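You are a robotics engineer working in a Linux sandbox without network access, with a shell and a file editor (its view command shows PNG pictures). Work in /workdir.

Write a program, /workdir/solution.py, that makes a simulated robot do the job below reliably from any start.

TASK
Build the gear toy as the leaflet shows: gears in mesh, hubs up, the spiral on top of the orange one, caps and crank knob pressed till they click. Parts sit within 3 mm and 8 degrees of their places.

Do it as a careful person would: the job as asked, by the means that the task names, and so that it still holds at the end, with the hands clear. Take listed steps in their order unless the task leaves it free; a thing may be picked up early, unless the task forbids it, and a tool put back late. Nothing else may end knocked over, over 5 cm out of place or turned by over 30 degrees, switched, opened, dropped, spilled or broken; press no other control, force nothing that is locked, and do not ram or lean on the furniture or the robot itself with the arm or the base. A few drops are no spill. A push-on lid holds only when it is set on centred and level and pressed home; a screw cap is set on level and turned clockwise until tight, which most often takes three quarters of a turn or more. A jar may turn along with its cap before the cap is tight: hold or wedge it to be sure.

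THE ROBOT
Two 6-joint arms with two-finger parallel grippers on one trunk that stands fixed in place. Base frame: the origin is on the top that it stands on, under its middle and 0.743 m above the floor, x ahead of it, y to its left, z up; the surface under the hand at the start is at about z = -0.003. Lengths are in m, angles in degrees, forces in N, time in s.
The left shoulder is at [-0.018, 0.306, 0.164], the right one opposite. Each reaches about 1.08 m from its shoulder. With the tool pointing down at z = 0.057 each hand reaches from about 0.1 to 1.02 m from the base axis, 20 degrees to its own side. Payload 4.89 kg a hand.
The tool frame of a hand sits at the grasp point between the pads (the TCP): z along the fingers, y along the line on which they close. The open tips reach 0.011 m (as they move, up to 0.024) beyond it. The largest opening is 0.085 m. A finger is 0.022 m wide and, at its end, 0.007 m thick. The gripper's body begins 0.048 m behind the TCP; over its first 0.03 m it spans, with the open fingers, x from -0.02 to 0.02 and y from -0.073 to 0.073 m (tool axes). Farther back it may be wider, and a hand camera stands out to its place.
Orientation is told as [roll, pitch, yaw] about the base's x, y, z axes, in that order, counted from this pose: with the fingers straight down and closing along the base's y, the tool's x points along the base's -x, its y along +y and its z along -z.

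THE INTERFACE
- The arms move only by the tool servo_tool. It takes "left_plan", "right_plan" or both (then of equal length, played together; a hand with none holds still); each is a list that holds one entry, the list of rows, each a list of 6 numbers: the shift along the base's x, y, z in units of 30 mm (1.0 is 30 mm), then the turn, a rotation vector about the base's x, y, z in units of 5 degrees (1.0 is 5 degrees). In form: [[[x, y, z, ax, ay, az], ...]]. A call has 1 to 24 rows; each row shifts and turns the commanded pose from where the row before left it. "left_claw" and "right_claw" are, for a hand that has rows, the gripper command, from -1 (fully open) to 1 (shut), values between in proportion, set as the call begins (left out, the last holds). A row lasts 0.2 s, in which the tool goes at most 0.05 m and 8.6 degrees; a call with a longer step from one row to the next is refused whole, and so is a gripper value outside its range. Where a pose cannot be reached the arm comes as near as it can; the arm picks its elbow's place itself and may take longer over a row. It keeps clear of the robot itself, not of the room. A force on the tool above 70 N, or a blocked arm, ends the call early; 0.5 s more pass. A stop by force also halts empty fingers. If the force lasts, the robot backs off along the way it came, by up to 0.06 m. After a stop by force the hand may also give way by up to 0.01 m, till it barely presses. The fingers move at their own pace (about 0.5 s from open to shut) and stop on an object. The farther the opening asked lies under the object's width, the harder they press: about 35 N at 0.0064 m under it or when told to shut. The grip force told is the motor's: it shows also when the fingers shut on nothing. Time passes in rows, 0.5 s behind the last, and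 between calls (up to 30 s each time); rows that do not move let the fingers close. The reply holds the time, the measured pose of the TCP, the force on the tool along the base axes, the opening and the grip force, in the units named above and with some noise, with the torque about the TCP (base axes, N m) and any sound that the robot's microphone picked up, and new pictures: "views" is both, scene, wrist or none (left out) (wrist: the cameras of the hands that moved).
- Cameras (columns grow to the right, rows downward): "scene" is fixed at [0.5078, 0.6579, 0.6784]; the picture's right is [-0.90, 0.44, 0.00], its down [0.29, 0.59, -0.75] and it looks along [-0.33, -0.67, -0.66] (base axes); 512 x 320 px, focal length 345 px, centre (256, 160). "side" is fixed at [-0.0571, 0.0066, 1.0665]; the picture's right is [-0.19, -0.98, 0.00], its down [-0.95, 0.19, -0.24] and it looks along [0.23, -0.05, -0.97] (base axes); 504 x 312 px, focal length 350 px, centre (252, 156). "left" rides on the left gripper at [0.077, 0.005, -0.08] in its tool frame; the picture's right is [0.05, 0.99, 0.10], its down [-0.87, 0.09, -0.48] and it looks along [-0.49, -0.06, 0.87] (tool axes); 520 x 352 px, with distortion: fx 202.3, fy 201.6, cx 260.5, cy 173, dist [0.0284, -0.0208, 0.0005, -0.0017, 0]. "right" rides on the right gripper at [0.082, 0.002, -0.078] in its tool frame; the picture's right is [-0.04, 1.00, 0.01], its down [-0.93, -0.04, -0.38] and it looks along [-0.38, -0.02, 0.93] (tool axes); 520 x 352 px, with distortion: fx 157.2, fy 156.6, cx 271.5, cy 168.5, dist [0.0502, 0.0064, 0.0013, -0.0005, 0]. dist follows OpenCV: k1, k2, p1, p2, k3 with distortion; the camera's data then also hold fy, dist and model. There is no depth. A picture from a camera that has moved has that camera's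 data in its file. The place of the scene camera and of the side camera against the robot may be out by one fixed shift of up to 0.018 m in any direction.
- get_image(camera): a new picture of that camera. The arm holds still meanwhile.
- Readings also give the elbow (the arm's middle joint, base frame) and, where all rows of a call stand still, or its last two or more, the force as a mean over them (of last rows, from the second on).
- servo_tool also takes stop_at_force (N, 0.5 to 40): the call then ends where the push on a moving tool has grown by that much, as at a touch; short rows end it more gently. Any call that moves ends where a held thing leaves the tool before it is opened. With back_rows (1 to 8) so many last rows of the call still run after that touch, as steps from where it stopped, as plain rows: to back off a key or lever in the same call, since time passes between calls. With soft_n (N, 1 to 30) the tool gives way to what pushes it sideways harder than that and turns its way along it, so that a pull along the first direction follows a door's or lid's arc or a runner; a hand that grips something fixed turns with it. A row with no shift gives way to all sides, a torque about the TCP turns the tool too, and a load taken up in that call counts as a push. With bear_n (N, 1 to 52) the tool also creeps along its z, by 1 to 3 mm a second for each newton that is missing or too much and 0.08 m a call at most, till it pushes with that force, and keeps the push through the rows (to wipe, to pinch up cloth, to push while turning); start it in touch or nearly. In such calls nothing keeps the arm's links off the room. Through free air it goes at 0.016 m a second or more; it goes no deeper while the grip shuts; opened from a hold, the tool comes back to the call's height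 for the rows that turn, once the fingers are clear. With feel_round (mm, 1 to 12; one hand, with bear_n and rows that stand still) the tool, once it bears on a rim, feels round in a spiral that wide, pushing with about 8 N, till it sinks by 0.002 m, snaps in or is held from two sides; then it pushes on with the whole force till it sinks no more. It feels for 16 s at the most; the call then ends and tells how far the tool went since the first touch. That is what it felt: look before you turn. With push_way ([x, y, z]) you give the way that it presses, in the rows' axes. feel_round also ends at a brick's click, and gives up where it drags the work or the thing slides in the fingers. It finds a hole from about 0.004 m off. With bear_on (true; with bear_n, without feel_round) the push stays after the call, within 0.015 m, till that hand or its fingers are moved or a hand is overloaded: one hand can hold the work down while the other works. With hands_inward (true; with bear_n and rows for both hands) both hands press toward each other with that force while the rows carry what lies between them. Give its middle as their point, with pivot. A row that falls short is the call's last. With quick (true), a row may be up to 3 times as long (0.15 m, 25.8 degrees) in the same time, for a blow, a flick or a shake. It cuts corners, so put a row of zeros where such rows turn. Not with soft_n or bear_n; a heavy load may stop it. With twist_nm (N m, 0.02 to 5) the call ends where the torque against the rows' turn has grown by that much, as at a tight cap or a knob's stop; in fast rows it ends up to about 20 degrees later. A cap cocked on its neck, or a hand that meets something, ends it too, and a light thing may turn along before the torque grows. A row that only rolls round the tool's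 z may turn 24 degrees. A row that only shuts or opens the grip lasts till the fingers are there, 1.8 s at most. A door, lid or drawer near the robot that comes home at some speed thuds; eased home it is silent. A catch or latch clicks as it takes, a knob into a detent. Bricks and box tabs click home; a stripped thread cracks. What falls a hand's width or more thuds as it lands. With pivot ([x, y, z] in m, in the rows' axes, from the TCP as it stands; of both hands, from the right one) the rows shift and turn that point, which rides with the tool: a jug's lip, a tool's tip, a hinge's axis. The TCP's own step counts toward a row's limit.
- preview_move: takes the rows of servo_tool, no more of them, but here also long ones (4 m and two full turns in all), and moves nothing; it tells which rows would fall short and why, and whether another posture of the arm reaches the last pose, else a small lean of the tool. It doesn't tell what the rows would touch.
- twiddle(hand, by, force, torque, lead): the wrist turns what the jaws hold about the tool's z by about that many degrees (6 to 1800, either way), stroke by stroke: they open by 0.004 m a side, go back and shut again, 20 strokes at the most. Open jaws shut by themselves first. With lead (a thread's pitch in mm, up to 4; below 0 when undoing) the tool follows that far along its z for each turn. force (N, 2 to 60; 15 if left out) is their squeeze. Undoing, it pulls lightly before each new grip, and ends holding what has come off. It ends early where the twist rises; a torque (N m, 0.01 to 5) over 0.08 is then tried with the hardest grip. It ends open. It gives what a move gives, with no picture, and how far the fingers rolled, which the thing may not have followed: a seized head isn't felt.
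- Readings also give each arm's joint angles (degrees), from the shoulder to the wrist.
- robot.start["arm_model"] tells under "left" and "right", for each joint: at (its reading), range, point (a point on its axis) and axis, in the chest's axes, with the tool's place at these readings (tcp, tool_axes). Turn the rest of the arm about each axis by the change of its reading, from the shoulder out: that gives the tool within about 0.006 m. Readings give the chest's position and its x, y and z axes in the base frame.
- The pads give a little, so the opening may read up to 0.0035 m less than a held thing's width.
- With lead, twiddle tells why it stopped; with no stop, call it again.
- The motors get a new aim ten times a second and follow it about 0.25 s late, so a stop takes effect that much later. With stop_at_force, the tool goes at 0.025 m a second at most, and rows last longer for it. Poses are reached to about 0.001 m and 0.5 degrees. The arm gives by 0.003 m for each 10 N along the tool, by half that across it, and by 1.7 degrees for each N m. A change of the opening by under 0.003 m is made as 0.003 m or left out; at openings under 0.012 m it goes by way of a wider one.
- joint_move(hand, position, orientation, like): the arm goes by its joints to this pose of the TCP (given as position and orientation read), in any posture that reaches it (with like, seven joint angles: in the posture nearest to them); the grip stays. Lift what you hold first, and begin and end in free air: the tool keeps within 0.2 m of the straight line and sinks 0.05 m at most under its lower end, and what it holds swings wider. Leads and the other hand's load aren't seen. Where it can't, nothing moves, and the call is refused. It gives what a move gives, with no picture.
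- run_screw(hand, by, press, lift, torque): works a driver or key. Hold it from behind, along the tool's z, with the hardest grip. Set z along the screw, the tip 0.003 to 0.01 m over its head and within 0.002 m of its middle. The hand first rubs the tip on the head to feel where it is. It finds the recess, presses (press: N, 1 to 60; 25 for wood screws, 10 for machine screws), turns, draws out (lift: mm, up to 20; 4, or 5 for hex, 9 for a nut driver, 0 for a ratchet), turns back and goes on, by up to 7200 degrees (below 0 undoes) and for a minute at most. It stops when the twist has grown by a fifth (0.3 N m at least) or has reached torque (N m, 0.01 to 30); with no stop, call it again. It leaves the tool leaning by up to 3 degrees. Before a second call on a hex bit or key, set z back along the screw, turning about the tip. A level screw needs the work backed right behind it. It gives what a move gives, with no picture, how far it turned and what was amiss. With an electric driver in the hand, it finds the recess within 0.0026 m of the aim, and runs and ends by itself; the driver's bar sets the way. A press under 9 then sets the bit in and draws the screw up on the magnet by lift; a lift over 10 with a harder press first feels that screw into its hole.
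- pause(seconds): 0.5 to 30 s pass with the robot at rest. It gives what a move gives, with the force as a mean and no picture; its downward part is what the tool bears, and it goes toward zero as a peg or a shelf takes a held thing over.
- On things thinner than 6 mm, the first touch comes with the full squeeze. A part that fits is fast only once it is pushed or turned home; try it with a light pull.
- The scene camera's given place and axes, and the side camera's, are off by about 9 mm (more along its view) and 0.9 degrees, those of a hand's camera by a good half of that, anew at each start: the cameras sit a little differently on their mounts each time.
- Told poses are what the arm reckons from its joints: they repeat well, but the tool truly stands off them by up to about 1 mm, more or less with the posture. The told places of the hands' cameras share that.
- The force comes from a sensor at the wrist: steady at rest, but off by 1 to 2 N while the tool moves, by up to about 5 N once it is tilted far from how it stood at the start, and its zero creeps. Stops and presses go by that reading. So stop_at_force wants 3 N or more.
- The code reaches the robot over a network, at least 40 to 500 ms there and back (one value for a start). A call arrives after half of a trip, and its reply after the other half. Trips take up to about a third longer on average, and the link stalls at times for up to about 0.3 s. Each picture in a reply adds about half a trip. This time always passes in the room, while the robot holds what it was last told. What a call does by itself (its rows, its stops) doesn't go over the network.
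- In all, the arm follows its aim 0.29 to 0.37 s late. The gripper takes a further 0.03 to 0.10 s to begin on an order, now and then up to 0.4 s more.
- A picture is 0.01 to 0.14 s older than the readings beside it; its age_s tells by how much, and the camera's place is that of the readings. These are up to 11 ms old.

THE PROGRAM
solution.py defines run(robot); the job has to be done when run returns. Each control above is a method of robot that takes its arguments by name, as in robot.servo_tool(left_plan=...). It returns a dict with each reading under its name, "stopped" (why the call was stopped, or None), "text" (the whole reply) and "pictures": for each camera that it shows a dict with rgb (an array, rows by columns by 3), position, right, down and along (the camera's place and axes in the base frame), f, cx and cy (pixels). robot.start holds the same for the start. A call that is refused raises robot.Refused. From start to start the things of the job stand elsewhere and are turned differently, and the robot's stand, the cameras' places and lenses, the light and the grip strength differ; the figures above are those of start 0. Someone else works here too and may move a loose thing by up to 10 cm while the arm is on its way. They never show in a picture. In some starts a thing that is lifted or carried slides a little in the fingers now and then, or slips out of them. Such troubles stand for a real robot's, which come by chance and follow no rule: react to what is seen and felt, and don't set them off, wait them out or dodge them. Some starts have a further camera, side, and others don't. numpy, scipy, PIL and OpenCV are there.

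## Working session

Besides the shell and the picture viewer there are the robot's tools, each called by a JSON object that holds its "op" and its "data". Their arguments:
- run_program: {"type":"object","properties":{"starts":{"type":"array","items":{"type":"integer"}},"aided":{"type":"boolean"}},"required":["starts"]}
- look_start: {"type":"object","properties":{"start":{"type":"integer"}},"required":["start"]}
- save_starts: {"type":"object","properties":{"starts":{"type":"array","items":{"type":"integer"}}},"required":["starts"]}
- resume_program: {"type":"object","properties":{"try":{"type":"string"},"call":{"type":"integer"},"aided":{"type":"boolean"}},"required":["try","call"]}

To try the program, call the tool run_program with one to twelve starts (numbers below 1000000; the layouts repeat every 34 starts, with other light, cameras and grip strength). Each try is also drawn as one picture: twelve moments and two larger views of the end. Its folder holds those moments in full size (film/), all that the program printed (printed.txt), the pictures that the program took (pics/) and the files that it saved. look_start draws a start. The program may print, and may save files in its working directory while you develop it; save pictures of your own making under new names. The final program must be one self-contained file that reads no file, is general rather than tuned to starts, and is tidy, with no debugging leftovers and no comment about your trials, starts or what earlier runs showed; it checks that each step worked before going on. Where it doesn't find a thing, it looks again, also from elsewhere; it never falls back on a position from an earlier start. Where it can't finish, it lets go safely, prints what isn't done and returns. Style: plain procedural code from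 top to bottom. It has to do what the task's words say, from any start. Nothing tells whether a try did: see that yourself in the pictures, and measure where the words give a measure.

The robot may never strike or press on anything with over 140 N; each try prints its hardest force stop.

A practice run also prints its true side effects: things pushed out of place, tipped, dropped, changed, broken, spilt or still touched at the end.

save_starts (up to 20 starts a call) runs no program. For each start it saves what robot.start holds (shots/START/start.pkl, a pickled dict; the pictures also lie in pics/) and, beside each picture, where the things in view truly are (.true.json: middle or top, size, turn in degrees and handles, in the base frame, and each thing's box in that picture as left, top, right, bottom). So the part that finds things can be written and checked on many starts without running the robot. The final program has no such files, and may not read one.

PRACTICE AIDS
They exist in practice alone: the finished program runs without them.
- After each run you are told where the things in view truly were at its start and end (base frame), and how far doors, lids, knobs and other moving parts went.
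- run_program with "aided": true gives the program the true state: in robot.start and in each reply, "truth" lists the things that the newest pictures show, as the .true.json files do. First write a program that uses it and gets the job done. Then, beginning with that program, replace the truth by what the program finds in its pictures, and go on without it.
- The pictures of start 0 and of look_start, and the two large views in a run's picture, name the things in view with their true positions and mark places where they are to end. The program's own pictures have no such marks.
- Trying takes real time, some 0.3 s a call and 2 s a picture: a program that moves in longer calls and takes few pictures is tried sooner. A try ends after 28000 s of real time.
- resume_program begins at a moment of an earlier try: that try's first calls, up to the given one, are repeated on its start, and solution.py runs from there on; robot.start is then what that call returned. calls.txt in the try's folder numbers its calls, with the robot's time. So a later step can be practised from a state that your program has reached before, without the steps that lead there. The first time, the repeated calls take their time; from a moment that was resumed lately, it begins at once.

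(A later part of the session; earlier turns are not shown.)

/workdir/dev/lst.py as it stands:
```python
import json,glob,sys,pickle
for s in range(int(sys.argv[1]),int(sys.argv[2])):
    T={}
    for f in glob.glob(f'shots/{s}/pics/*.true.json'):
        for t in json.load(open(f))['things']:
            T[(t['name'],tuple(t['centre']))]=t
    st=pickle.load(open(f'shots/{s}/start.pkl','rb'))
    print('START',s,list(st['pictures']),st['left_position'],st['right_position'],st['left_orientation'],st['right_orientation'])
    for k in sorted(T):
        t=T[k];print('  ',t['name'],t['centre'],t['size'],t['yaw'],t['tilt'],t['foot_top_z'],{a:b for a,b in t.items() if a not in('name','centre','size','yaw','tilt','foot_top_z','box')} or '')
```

View /workdir/dev/m_scene0.png

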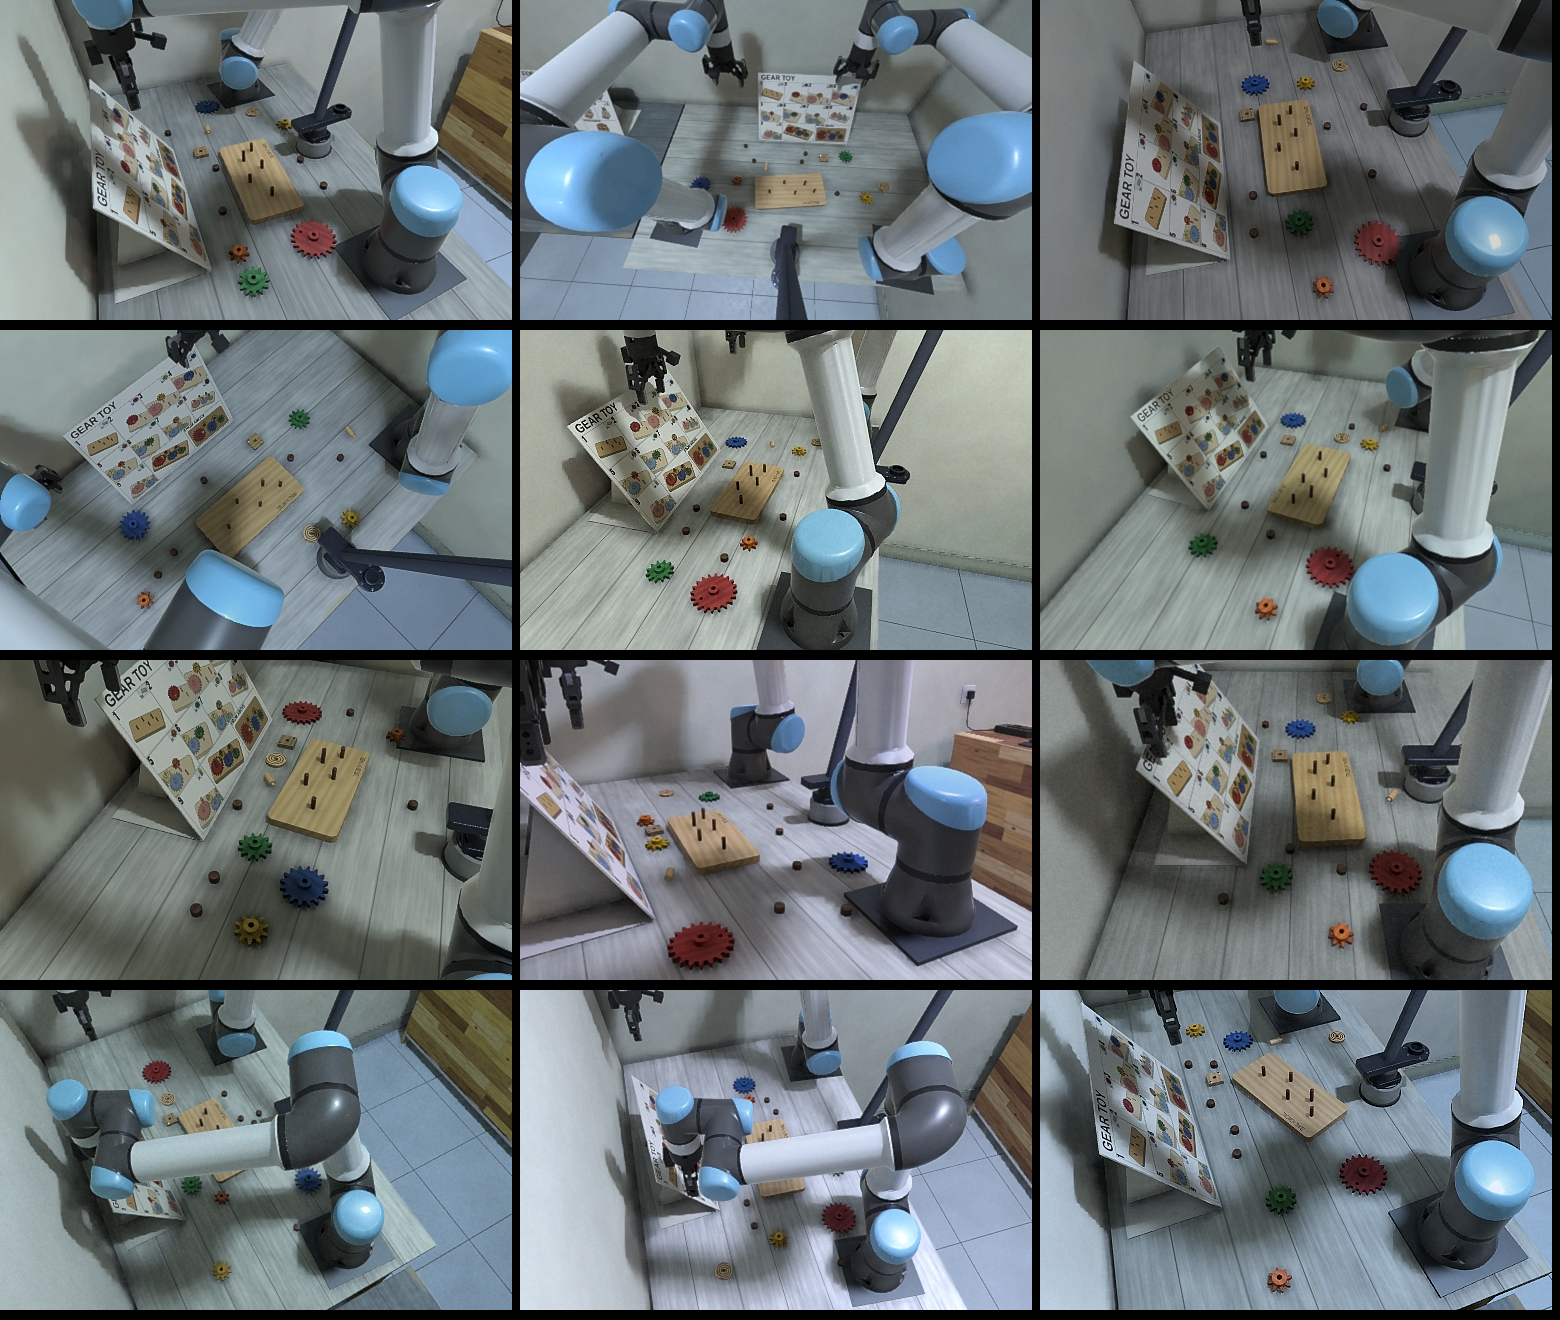

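View /workdir/dev/m_side0.png

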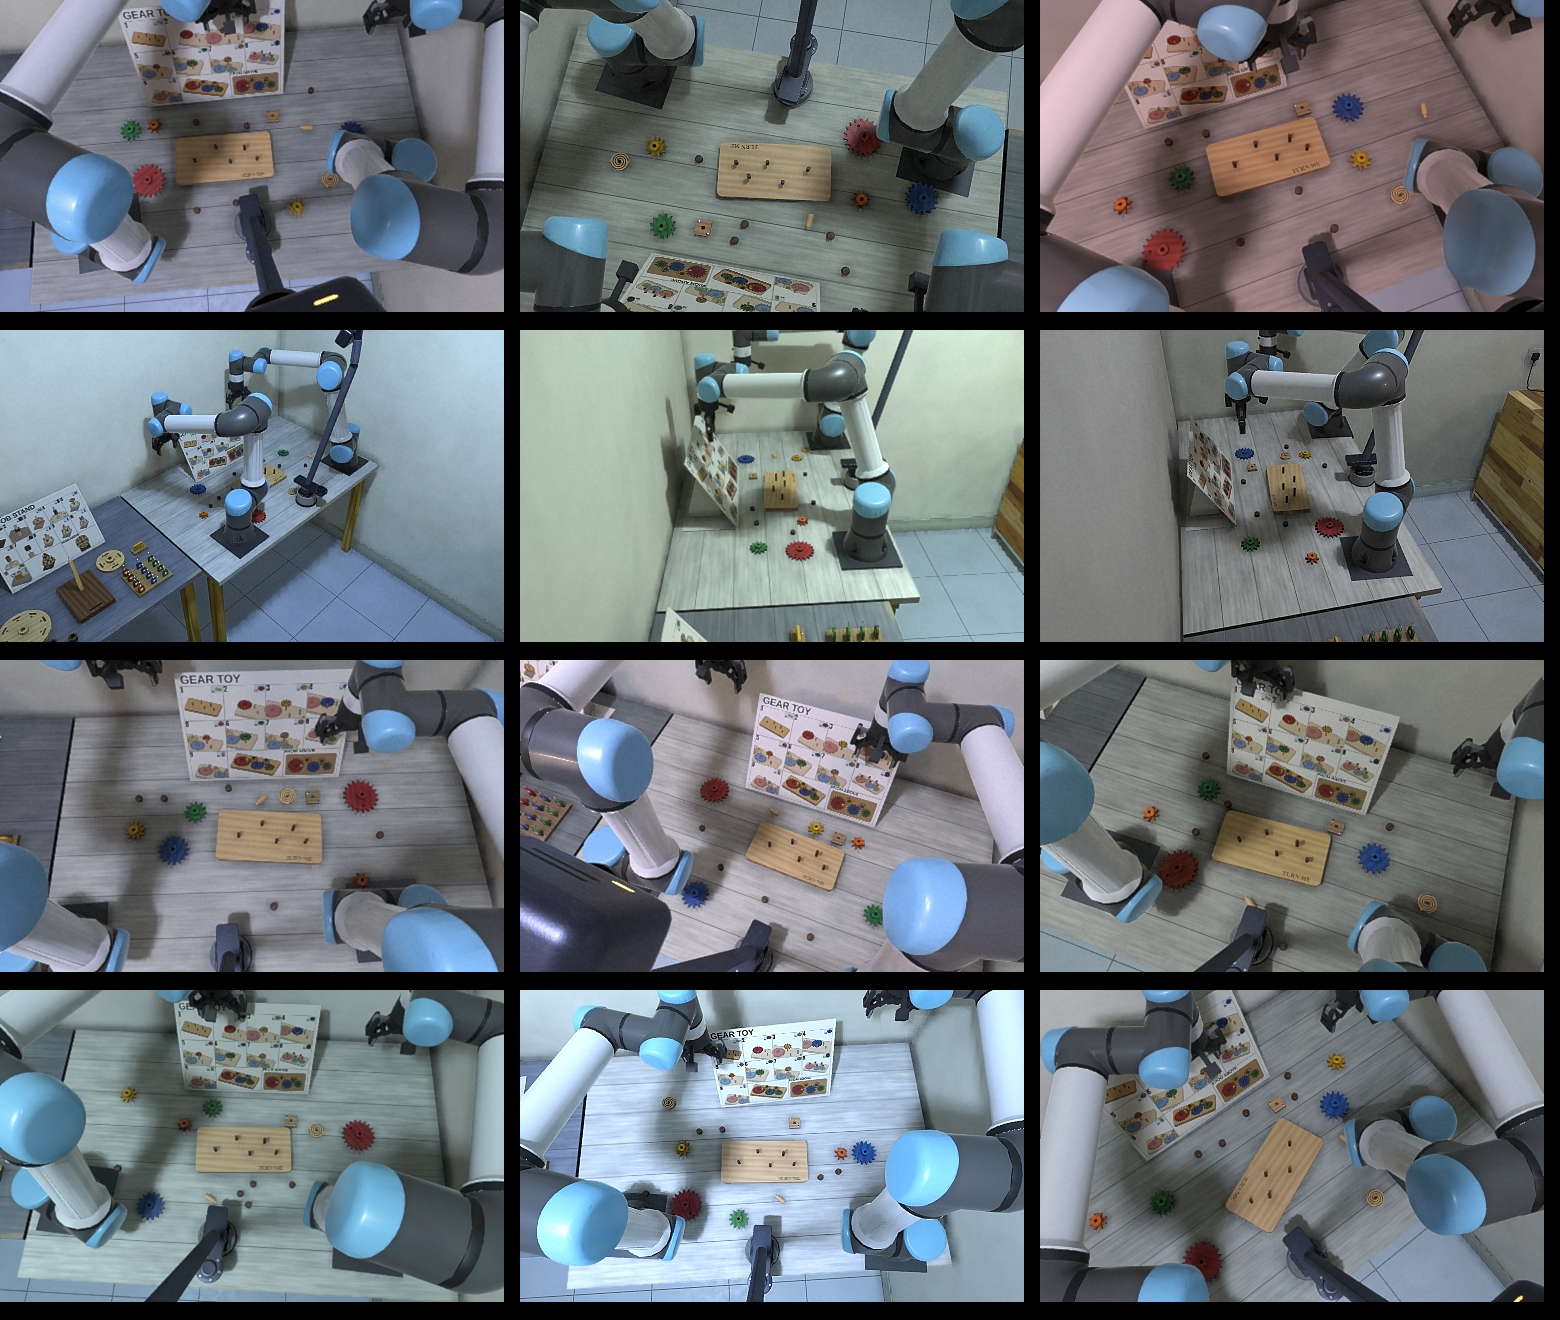

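View /workdir/dev/m_side1.png

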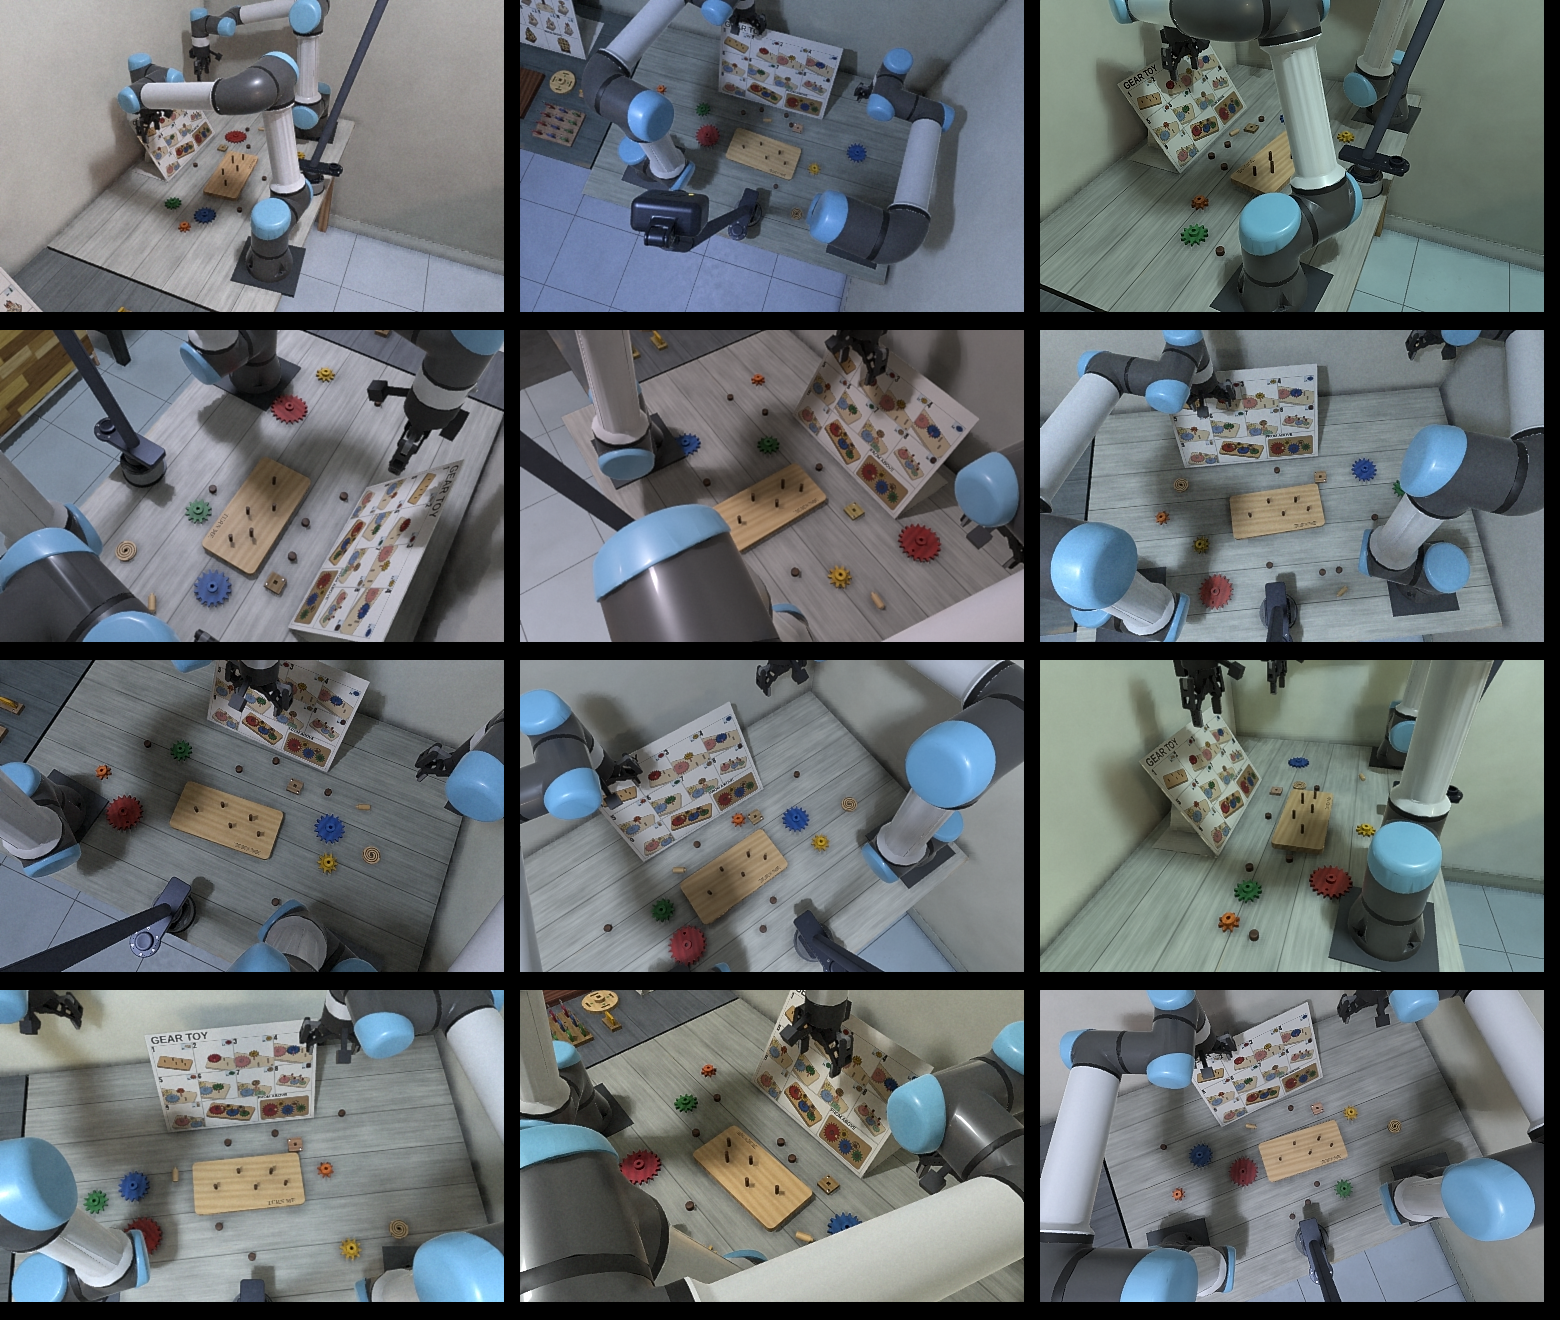

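View /workdir/dev/m_side2.png

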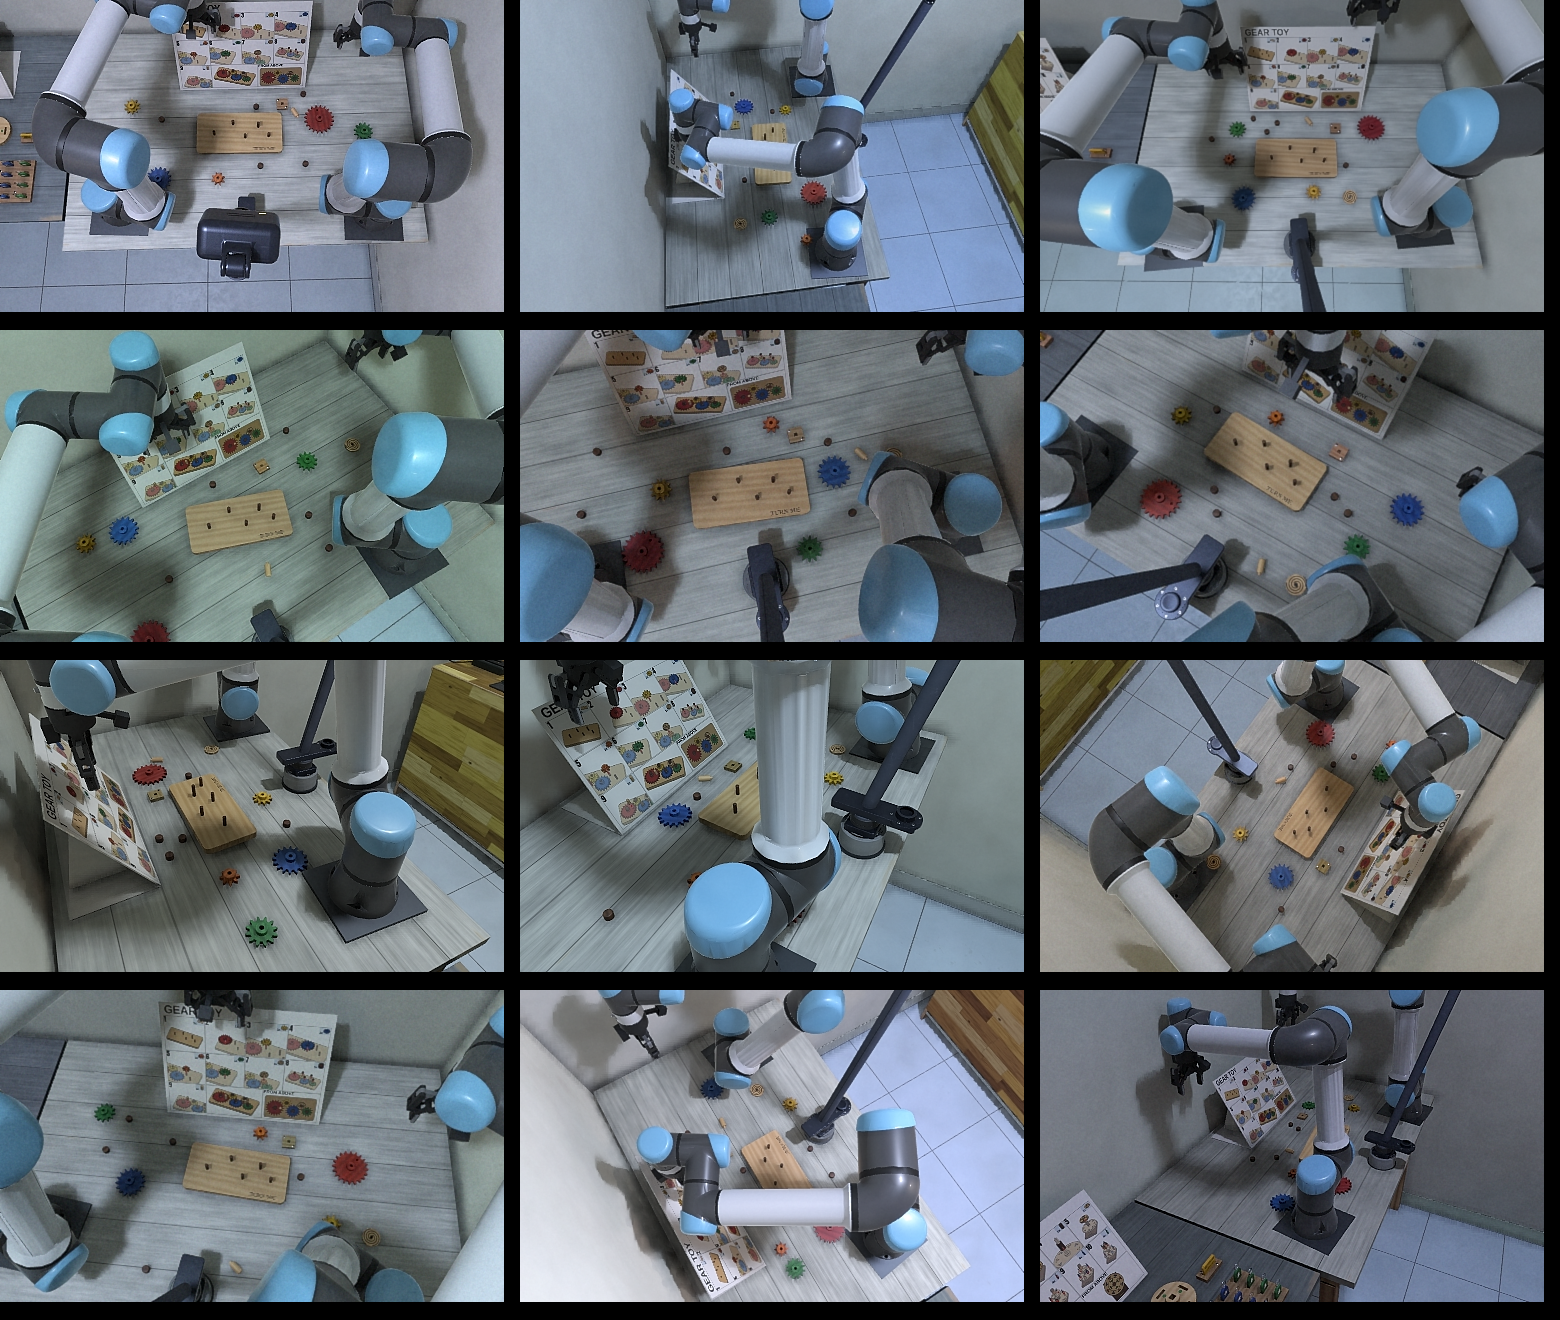

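{"op": "look_start", "data": {"start": 8}}

```text
time_s: 0.0
left_position: [0.5443, 0.1358, 0.2566]
left_orientation: [0.0, 0.0, 0.0]
left_ft_force: [0.0, 0.0, 0.0]
left_ft_torque: [0.0, 0.0, 0.0]
left_width: 0.0851
left_grasp_force: 0.0
left_joint angles: [16.6, 8.5, 0.0, 94.1, 102.6, 90.0, 16.6]
left_elbow: [0.118, 0.3951, 0.584]
right_position: [0.4254, -0.3664, 0.3225]
right_orientation: [0.0, -0.2, 0.1]
right_ft_force: [0.0, 0.0, 0.0]
right_ft_torque: [0.0, 0.0, 0.0]
right_width: 0.0851
right_grasp_force: 0.1
right_joint angles: [-12.9, -20.5, 0.0, 110.2, 89.8, 90.0, -13.0]
right_elbow: [-0.0829, -0.3801, 0.5621]
chest position: [-0.0, 0.0001, 0.164]
chest axes: [[1.0, 0.0, 0.0], [0.0, 1.0, 0.0], [0.0, 0.0, 1.0]]
pictures: runs/003_start8/pics/000_scene.png, runs/003_start8/pics/000_right.png, runs/003_start8/pics/000_left.png, runs/003_start8/pics/000_side.png
```

View /workdir/runs/003_start8/pics/000_side.png

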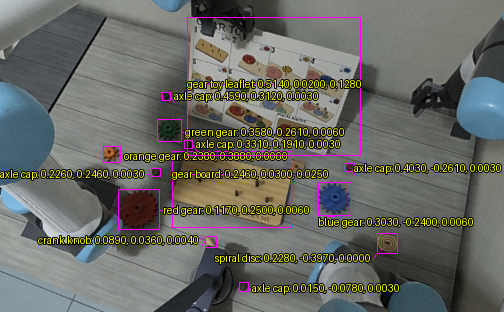

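```bash
cd /workdir; python3 - <<'E'
import pickle,numpy as np
from scipy.spatial.transform import Rotation as R
np.set_printoptions(precision=3,suppress=True,linewidth=200)
R0=np.diag([-1,1,-1.])
for s in range(40):
    st=pickle.load(open(f'shots/{s}/start.pkl','rb'))
    o=[]
    for h in('left','right'):
        Rt=R.from_euler('xyz',st[h+'_orientation'],degrees=True).as_matrix()@R0
        p=st['pictures'][h]
        o+=[np.array(st[h+'_position']),Rt.T@(p['position']-st[h+'_position']),Rt.T@p['along'],p['rgb'].shape[:2]]
    print(s,*o,st['arm_model']['left']['point'][0],st['chest position'][2])
E
```

```text
0 [ 0.474 -0.027  0.298] [ 0.078  0.006 -0.08 ] [-0.49  -0.062  0.869] (352, 520) [ 0.383 -0.41   0.311] [ 0.081  0.001 -0.077] [-0.377 -0.022  0.926] (352, 520) [0.06, 0.42, 0.0] 0.1639
1 [0.48  0.291 0.323] [ 0.083  0.003 -0.077] [-0.353 -0.059  0.934] (352, 520) [ 0.594 -0.146  0.297] [ 0.083  0.    -0.08 ] [-0.392  0.023  0.92 ] (352, 520) [0.06, 0.42, 0.0] 0.1641
2 [ 0.388 -0.026  0.337] [ 0.077 -0.001 -0.08 ] [-0.484  0.048  0.874] (352, 520) [ 0.353 -0.436  0.317] [ 0.076 -0.003 -0.076] [-0.421 -0.038  0.906] (352, 520) [0.06, 0.42, 0.0] 0.164
3 [0.553 0.428 0.251] [ 0.082 -0.004 -0.076] [-0.461 -0.031  0.887] (352, 520) [ 0.558 -0.057  0.308] [ 0.08   0.005 -0.074] [-0.472 -0.038  0.881] (352, 520) [0.06, 0.42, 0.0] 0.1641
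4 [0.592 0.043 0.275] [ 0.073 -0.001 -0.074] [-0.45   0.058  0.891] (352, 520) [ 0.469 -0.308  0.325] [ 0.083  0.002 -0.079] [-0.428 -0.049  0.903] (352, 520) [0.06, 0.42, 0.0] 0.164
5 [ 0.475 -0.015  0.277] [ 0.087 -0.003 -0.08 ] [-0.363 -0.019  0.932] (352, 520) [ 0.346 -0.442  0.263] [ 0.082 -0.003 -0.079] [-0.469 -0.05   0.882] (352, 520) [0.06, 0.42, 0.0] 0.1641
6 [0.594 0.167 0.33 ] [ 0.082  0.006 -0.076] [-0.504 -0.031  0.863] (352, 520) [ 0.47  -0.307  0.237] [ 0.083 -0.003 -0.075] [-0.494  0.011  0.87 ] (352, 520) [0.06, 0.42, 0.0] 0.164
7 [0.584 0.36  0.318] [ 0.078 -0.004 -0.078] [-0.473 -0.064  0.878] (352, 520) [ 0.551 -0.106  0.266] [ 0.083  0.005 -0.078] [-0.499 -0.049  0.865] (352, 520) [0.06, 0.42, 0.0] 0.1639
8 [0.544 0.136 0.257] [ 0.077 -0.    -0.076] [-0.425  0.027  0.905] (352, 520) [ 0.425 -0.366  0.323] [ 0.081  0.002 -0.075] [-0.462  0.036  0.886] (352, 520) [0.06, 0.42, 0.0] 0.164
9 [0.558 0.059 0.236] [ 0.077  0.006 -0.077] [-0.353 -0.061  0.933] (352, 520) [ 0.495 -0.38   0.278] [ 0.074  0.006 -0.076] [-0.365 -0.052  0.929] (352, 520) [0.06, 0.42, 0.0] 0.164
10 [0.526 0.196 0.238] [ 0.078 -0.003 -0.074] [-0.463  0.065  0.884] (352, 520) [ 0.645 -0.312  0.318] [ 0.083 -0.005 -0.075] [-0.491  0.011  0.871] (352, 520) [0.06, 0.42, 0.0] 0.1641
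11 [ 0.471 -0.059  0.292] [ 0.076 -0.004 -0.078] [-0.476  0.011  0.879] (352, 520) [ 0.378 -0.414  0.255] [ 0.082 -0.005 -0.077] [-0.476 -0.016  0.879] (352, 520) [0.06, 0.42, 0.0] 0.1641
12 [0.574 0.161 0.244] [ 0.077 -0.003 -0.075] [-0.494  0.004  0.869] (352, 520) [ 0.579 -0.355  0.237] [ 0.08  -0.005 -0.078] [-0.451 -0.026  0.892] (352, 520) [0.06, 0.42, 0.0] 0.164
13 [0.574 0.193 0.298] [ 0.086 -0.004 -0.079] [-0.419 -0.05   0.907] (352, 520) [ 0.471 -0.305  0.24 ] [ 0.081 -0.006 -0.081] [-0.494 -0.004  0.869] (352, 520) [0.06, 0.42, 0.0] 0.1642
14 [0.561 0.029 0.247] [ 0.083  0.006 -0.081] [-0.4   -0.022  0.916] (352, 520) [ 0.473 -0.404  0.26 ] [ 0.074  0.003 -0.076] [-0.399 -0.043  0.916] (352, 520) [0.06, 0.42, 0.0] 0.164
15 [0.536 0.167 0.306] [ 0.082  0.003 -0.08 ] [-0.502 -0.025  0.864] (352, 520) [ 0.443 -0.344  0.293] [ 0.079  0.003 -0.077] [-0.387  0.041  0.921] (352, 520) [0.06, 0.42, 0.0] 0.164
16 [0.545 0.132 0.259] [ 0.081 -0.003 -0.08 ] [-0.432  0.019  0.902] (352, 520) [ 0.454 -0.331  0.266] [ 0.086 -0.006 -0.079] [-0.369  0.058  0.927] (352, 520) [0.06, 0.42, 0.0] 0.164
17 [0.546 0.132 0.241] [ 0.077  0.004 -0.079] [-0.465 -0.066  0.883] (352, 520) [ 0.634 -0.479  0.271] [ 0.081  0.004 -0.081] [-0.461  0.029  0.887] (352, 520) [0.06, 0.42, 0.0] 0.1639
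18 [0.474 0.029 0.288] [ 0.079  0.001 -0.075] [-0.471  0.023  0.882] (352, 520) [ 0.464 -0.38   0.33 ] [ 0.084 -0.005 -0.077] [-0.402  0.03   0.915] (352, 520) [0.06, 0.42, 0.0] 0.164
19 [0.519 0.214 0.322] [ 0.08   0.001 -0.077] [-0.377 -0.013  0.926] (352, 520) [ 0.595 -0.293  0.281] [ 0.085  0.002 -0.081] [-0.428 -0.014  0.903] (352, 520) [0.06, 0.42, 0.0] 0.1642
20 [0.517 0.219 0.338] [ 0.078  0.004 -0.08 ] [-0.362 -0.029  0.932] (352, 520) [ 0.503 -0.248  0.287] [ 0.077 -0.004 -0.077] [-0.462  0.014  0.887] (352, 520) [0.06, 0.42, 0.0] 0.1641
21 [0.62  0.448 0.276] [ 0.084  0.    -0.078] [-0.396 -0.026  0.918] (352, 520) [ 0.536 -0.168  0.306] [ 0.082 -0.006 -0.08 ] [-0.416 -0.048  0.908] (352, 520) [0.06, 0.42, 0.0] 0.1639
22 [ 0.475 -0.013  0.278] [ 0.076  0.005 -0.077] [-0.375 -0.017  0.927] (352, 520) [ 0.424 -0.369  0.28 ] [ 0.076  0.002 -0.079] [-0.463 -0.023  0.886] (352, 520) [0.06, 0.42, 0.0] 0.164
23 [0.544 0.138 0.283] [ 0.084 -0.    -0.075] [-0.388 -0.015  0.922] (352, 520) [ 0.559 -0.278  0.29 ] [ 0.079  0.    -0.078] [-0.445  0.046  0.894] (352, 520) [0.06, 0.42, 0.0] 0.164
24 [0.538 0.157 0.302] [ 0.076  0.006 -0.076] [-0.488  0.014  0.873] (352, 520) [ 0.521 -0.323  0.257] [ 0.085 -0.005 -0.081] [-0.401 -0.045  0.915] (352, 520) [0.06, 0.42, 0.0] 0.164
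25 [0.551 0.102 0.238] [ 0.078  0.004 -0.076] [-0.495  0.049  0.868] (352, 520) [ 0.562 -0.405  0.254] [ 0.081  0.002 -0.076] [-0.463  0.062  0.884] (352, 520) [0.06, 0.42, 0.0] 0.1642
26 [0.528 0.19  0.241] [ 0.074 -0.003 -0.075] [-0.416 -0.016  0.909] (352, 520) [ 0.627 -0.264  0.307] [ 0.077  0.002 -0.075] [-0.46  -0.001  0.888] (352, 520) [0.06, 0.42, 0.0] 0.1639
27 [0.474 0.023 0.291] [ 0.08   0.002 -0.081] [-0.403 -0.062  0.913] (352, 520) [ 0.484 -0.544  0.249] [ 0.079 -0.003 -0.076] [-0.39   0.023  0.92 ] (352, 520) [0.06, 0.42, 0.0] 0.1639
28 [ 0.474 -0.009  0.255] [ 0.08  -0.    -0.075] [-0.377 -0.036  0.925] (352, 520) [ 0.352 -0.437  0.254] [ 0.082  0.    -0.081] [-0.394 -0.015  0.919] (352, 520) [0.06, 0.42, 0.0] 0.1639
29 [ 0.386 -0.042  0.33 ] [ 0.082 -0.005 -0.081] [-0.367 -0.019  0.93 ] (352, 520) [ 0.373 -0.419  0.268] [ 0.083 -0.005 -0.077] [-0.36  -0.049  0.932] (352, 520) [0.06, 0.42, 0.0] 0.1642
30 [0.549 0.116 0.248] [ 0.082  0.006 -0.077] [-0.419  0.057  0.906] (352, 520) [ 0.525 -0.39   0.336] [ 0.087  0.006 -0.081] [-0.378 -0.064  0.923] (352, 520) [0.06, 0.42, 0.0] 0.1639
31 [0.527 0.193 0.273] [ 0.077  0.    -0.077] [-0.487  0.06   0.871] (352, 520) [ 0.621 -0.309  0.263] [ 0.085 -0.005 -0.078] [-0.373  0.065  0.926] (352, 520) [0.06, 0.42, 0.0] 0.1641
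32 [0.557 0.066 0.28 ] [ 0.076 -0.004 -0.075] [-0.506 -0.012  0.863] (352, 520) [ 0.58  -0.392  0.319] [ 0.08  -0.005 -0.08 ] [-0.419  0.045  0.907] (352, 520) [0.06, 0.42, 0.0] 0.164
33 [0.559 0.046 0.336] [ 0.078  0.006 -0.076] [-0.359 -0.014  0.933] (352, 520) [ 0.406 -0.444  0.323] [ 0.08  -0.002 -0.075] [-0.493 -0.069  0.867] (352, 520) [0.06, 0.42, 0.0] 0.164
34 [ 0.469 -0.076  0.254] [ 0.079 -0.005 -0.077] [-0.461  0.045  0.886] (352, 520) [ 0.335 -0.45   0.307] [ 0.075 -0.001 -0.075] [-0.501 -0.023  0.865] (352, 520) [0.06, 0.42, 0.0] 0.164
35 [0.607 0.345 0.309] [ 0.078  0.007 -0.076] [-0.484  0.026  0.875] (352, 520) [ 0.577 -0.237  0.345] [ 0.078 -0.    -0.081] [-0.482  0.033  0.875] (352, 520) [0.06, 0.42, 0.0] 0.1638
36 [ 0.561 -0.009  0.311] [ 0.081  0.007 -0.08 ] [-0.46   0.06   0.886] (352, 520) [ 0.34  -0.447  0.251] [ 0.084 -0.006 -0.08 ] [-0.439 -0.056  0.897] (352, 520) [0.06, 0.42, 0.0] 0.164
37 [0.598 0.459 0.321] [ 0.086 -0.005 -0.08 ] [-0.443  0.04   0.896] (352, 520) [ 0.559 -0.052  0.282] [ 0.082  0.001 -0.079] [-0.374 -0.032  0.927] (352, 520) [0.06, 0.42, 0.0] 0.1641
38 [0.552 0.098 0.306] [ 0.078  0.004 -0.076] [-0.496 -0.07   0.866] (352, 520) [ 0.506 -0.393  0.327] [ 0.079 -0.006 -0.079] [-0.43   0.044  0.902] (352, 520) [0.06, 0.42, 0.0] 0.1639
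39 [0.475 0.007 0.278] [ 0.077  0.005 -0.078] [-0.396 -0.019  0.918] (352, 520) [ 0.39  -0.404  0.262] [ 0.086 -0.    -0.081] [-0.407  0.015  0.913] (352, 520) [0.06, 0.42, 0.0] 0.1639
```

```bash
cd /workdir; python3 dev/lst.py 13 14; cat > solution.py <<'E'
import numpy as np, pickle
from scipy.spatial.transform import Rotation as Rot
R0=np.diag([-1,1,-1.])
S={}
def rpy(o): return Rot.from_euler('xyz',o,degrees=True).as_matrix()@R0
def move(robot,h,p,o,views=None,**kw):
    r=S['r']; p0=np.array(r[h+'_position']); Ra=rpy(r[h+'_orientation'])
    d=np.array(p)-p0; rv=Rot.from_matrix(rpy(o)@Ra.T).as_rotvec(degrees=True)
    n=int(max(1,np.ceil(np.linalg.norm(d)/0.04),np.ceil(np.linalg.norm(rv)/8)))
    rows=[list(np.r_[d/n/0.03,rv/n/5])]*n+[[0]*6]
    a={h+'_plan':[rows]}; a.update(kw)
    if views: a['views']=views
    r=robot.servo_tool(**a); S['r']=r
    print(h,np.round(p,4),o,'->',r[h+'_position'],r[h+'_orientation'],r['stopped'],r['time_s'],r[h+'_joint angles'])
    if views:
        S['n']=S.get('n',0)+1
        pickle.dump(r,open(f"shot{S['n']:02d}.pkl",'wb'))
    return r
def run(robot):
    S['r']=robot.start
    print(robot.start['truth'])
    T={t['name']:t for t in robot.start['truth']} if isinstance(robot.start['truth'],list) else {t['name']:t for t in robot.start['truth']['things']}
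    L=np.array(T['gear toy leaflet']['centre'])
    p=robot.start['left_position']
    move(robot,'left',[p[0]-0.05,p[1],0.35],[0,0,0])
    r=move(robot,'left',L+[-0.16,0,0.09],[0,-30,0],'wrist')
    print(r['text'])
    for dz in(0.07,-0.01):
      for dy in(0.13,0,-0.13):
        move(robot,'left',L+[-0.06+dz*0.7,dy,0.04+dz],[0,-30,0],'wrist')
    for dy in(0.13,0,-0.13):
        move(robot,'left',L+[-0.11,dy,-0.05],[0,-15,0],'wrist')
    B=np.array(T['gear board']['centre'])
    move(robot,'left',B+[0.05,0,0.15],[0,0,0],'wrist')
    move(robot,'left',B+[0.05,0,0.1],[0,25,0],'wrist')
    for n in['red gear','green gear','orange gear','crank knob','axle cap','yellow gear']:
        c=np.array(T[n]['centre'])
        move(robot,'left',c+[0.02,0,0.12],[0,0,0])
        move(robot,'left',c+[0.02,0,0.04],[0,0,0],'wrist')
        move(robot,'left',c+[0.02,0,0.12],[0,0,0])
    r=robot.preview_move(left_plan=[[[0,-20,0,0,0,0]]]); print(r)
E
```

```text
START 13 ['scene', 'right', 'left', 'side'] [0.5741, 0.1932, 0.2981] [0.4707, -0.3055, 0.24] [0.0, -0.1, 0.0] [0.0, 0.0, 0.0]
   axle cap [0.131, -0.069, 0.005] [0.019, 0.019, 0.014] -69.0 0 [-0.002, 0.012] 
   axle cap [0.381, 0.158, 0.005] [0.019, 0.019, 0.014] 157.0 0 [-0.002, 0.012] 
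   axle cap [0.393, -0.046, 0.005] [0.019, 0.019, 0.014] 117.0 0 [-0.002, 0.012] 
   axle cap [0.417, 0.091, 0.005] [0.019, 0.019, 0.014] -51.0 0 [-0.002, 0.012] 
   axle cap [0.426, -0.014, 0.005] [0.019, 0.019, 0.014] -38.0 0 [-0.002, 0.012] 
   blue gear [0.365, -0.331, 0.008] [0.081, 0.081, 0.019] 115.0 0 [-0.002, 0.018] 
   crank knob [0.381, 0.053, 0.006] [0.016, 0.016, 0.038] -76.0 90 [-0.002, 0.014] 
   gear board [0.24, 0.02, 0.026] [0.277, 0.137, 0.055] -91.0 0 [-0.002, 0.053] 
   gear toy leaflet [0.549, 0.071, 0.14] [0.449, 0.206, 0.284] -87.0 0 [-0.002, 0.282] 
   green gear [0.339, 0.322, 0.008] [0.063, 0.063, 0.019] 108.0 0 [-0.002, 0.018] 
   orange gear [0.365, 0.521, 0.008] [0.044, 0.044, 0.019] -1.0 0 [-0.002, 0.018] 
   red gear [0.239, 0.26, 0.008] [0.1, 0.1, 0.019] -139.0 0 [-0.002, 0.018] 
   spiral disc [0.056, -0.179, 0.002] [0.046, 0.046, 0.008] -1.0 0 [-0.002, 0.007] 
   yellow gear [0.247, -0.189, 0.008] [0.054, 0.052, 0.019] 74.0 0 [-0.002, 0.018] 
```

{"op": "run_program", "data": {"starts": [13], "aided": true}}

```text
start 13: the program ran to its end; ended at 58 s after 32 calls; force stops 0; side effects: none; picture: runs/004_start13/film.png
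truly, at the start (base frame, m): gear board middle [0.24, 0.02, 0.026], turned -91.0 degrees; red gear middle [0.239, 0.26, 0.008], turned -139.0 degrees; yellow gear middle [0.247, -0.189, 0.008], turned 74.0 degrees; blue gear middle [0.365, -0.331, 0.008], turned 115.0 degrees; orange gear middle [0.365, 0.521, 0.008], turned -1.0 degrees; green gear middle [0.339, 0.322, 0.008], turned 108.0 degrees; spiral disc middle [0.056, -0.179, 0.002], turned -1.0 degrees; axle cap middle [0.393, -0.046, 0.005], turned 117.0 degrees; axle cap middle [0.417, 0.091, 0.005], turned -51.0 degrees; axle cap middle [0.381, 0.158, 0.005], turned 157.0 degrees; axle cap middle [0.131, -0.069, 0.005], turned -69.0 degrees; axle cap middle [0.426, -0.014, 0.005], turned -38.0 degrees; crank knob middle [0.381, 0.053, 0.006], turned -76.0 degrees; gear toy leaflet middle [0.549, 0.071, 0.14], turned -87.0 degrees
truly, at the end (base frame, m): gear board middle [0.24, 0.02, 0.026], turned -91.0 degrees; red gear middle [0.239, 0.26, 0.008], turned -139.0 degrees; yellow gear middle [0.247, -0.189, 0.008], turned 74.0 degrees; blue gear middle [0.365, -0.331, 0.008], turned 115.0 degrees; orange gear middle [0.365, 0.521, 0.008], turned -1.0 degrees; green gear middle [0.339, 0.322, 0.008], turned 108.0 degrees; spiral disc middle [0.056, -0.179, 0.002], turned -1.0 degrees; axle cap middle [0.393, -0.046, 0.005], turned 117.0 degrees; axle cap middle [0.417, 0.091, 0.005], turned -51.0 degrees; axle cap middle [0.381, 0.158, 0.005], turned 157.0 degrees; axle cap middle [0.131, -0.069, 0.005], turned -69.0 degrees; axle cap middle [0.426, -0.014, 0.005], turned -38.0 degrees; crank knob middle [0.381, 0.053, 0.006], turned -76.0 degrees; gear toy leaflet middle [0.549, 0.071, 0.14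], turned -87.0 degrees
] [0, 0, 0] -> [0.2674, -0.1886, 0.1281] [0.0, 0.0, 0.1] None 57.5 [59.2, 25.1, 0.0, 92.1, 117.1, 90.0, 59.3]
{'stopped': None, 'text': 'left hand would fall short: row 1 (row 1: the arm would meet the other arm; short by 0.414 m and 0.0 degrees; no clear posture reaches the last pose from here)', 'left hand would fall short': 'row 1 (row 1: the arm would meet the other arm; short by 0.414 m and 0.0 degrees; no clear posture reaches the last pose from here)', 'truth': [{'name': 'gear board', 'centre': [0.24, 0.02, 0.026], 'size': [0.277, 0.137, 0.055], 'yaw': -91.0, 'tilt': 0, 'foot_top_z': [-0.002, 0.053]}, {'name': 'red gear', 'centre': [0.239, 0.26, 0.008], 'size': [0.1, 0.1, 0.019], 'yaw': -139.0, 'tilt': 0, 'foot_top_z': [-0.002, 0.018]}, {'name': 'yellow gear', 'centre': [0.247, -0.189, 0.008], 'size': [0.054, 0.052, 0.019], 'yaw': 74.0, 'tilt': 0, 'foot_top_z': [-0.002, 0.018]}, {'name': 'blue gear', 'centre': [0.365, -0.331, 0.008], 'size': [0.081, 0.081, 0.019], 'yaw': 115.0, 'tilt': 0, 'foot_top_z': [-0.002, 0.018]}, {'name': 'orange gear', 'centre': [0.365, 0.521, 0.008], 'size': [0.044, 0.044, 0.019], 'yaw': -1.0, 'tilt': 0, 'foot_top_z': [-0.002, 0.018]}, {'name': 'green gear', 'centre': [0.339, 0.322, 0.008], 'size': [0.063, 0.063, 0.019], 'yaw': 108.0, 'tilt': 0, 'foot_top_z': [-0.002, 0.018]}, {'name': 'spiral disc', 'centre': [0.056, -0.179, 0.002], 'size': [0.046, 0.046, 0.008], 'yaw': -1.0, 'tilt': 0, 'foot_top_z': [-0.002, 0.007]}, {'name': 'axle cap', 'centre': [0.393, -0.046, 0.005], 'size': [0.019, 0.019, 0.014], 'yaw': 117.0, 'tilt': 0, 'foot_top_z': [-0.002, 0.012]}, {'name': 'axle cap', 'centre': [0.417, 0.091, 0.005], 'size': [0.019, 0.019, 0.014], 'yaw': -51.0, 'tilt': 0, 'foot_top_z': [-0.002, 0.012]}, {'name': 'axle cap',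 'centre': [0.381, 0.158, 0.005], 'size': [0.019, 0.019, 0.014], 'yaw': 157.0, 'tilt': 0, 'foot_top_z': [-0.002, 0.012]}, {'name': 'axle cap', 'centre': [0.131, -0.069, 0.005], 'size': [0.019, 0.019, 0.014], 'yaw': -69.0, 'tilt': 0, 'foot_top_z': [-0.002, 0.012]}, {'name': 'axle cap', 'centre': [0.426, -0.014, 0.005], 'size': [0.019, 0.019, 0.014], 'yaw': -38.0, 'tilt': 0, 'foot_top_z': [-0.002, 0.012]}, {'name': 'crank knob', 'centre': [0.381, 0.053, 0.006], 'size': [0.016, 0.016, 0.038], 'yaw': -76.0, 'tilt': 90, 'foot_top_z': [-0.002, 0.014]}, {'name': 'gear toy leaflet', 'centre': [0.549, 0.071, 0.14], 'size': [0.449, 0.206, 0.284], 'yaw': -87.0, 'tilt': 0, 'foot_top_z': [-0.002, 0.282]}], 'pictures': {}}
```

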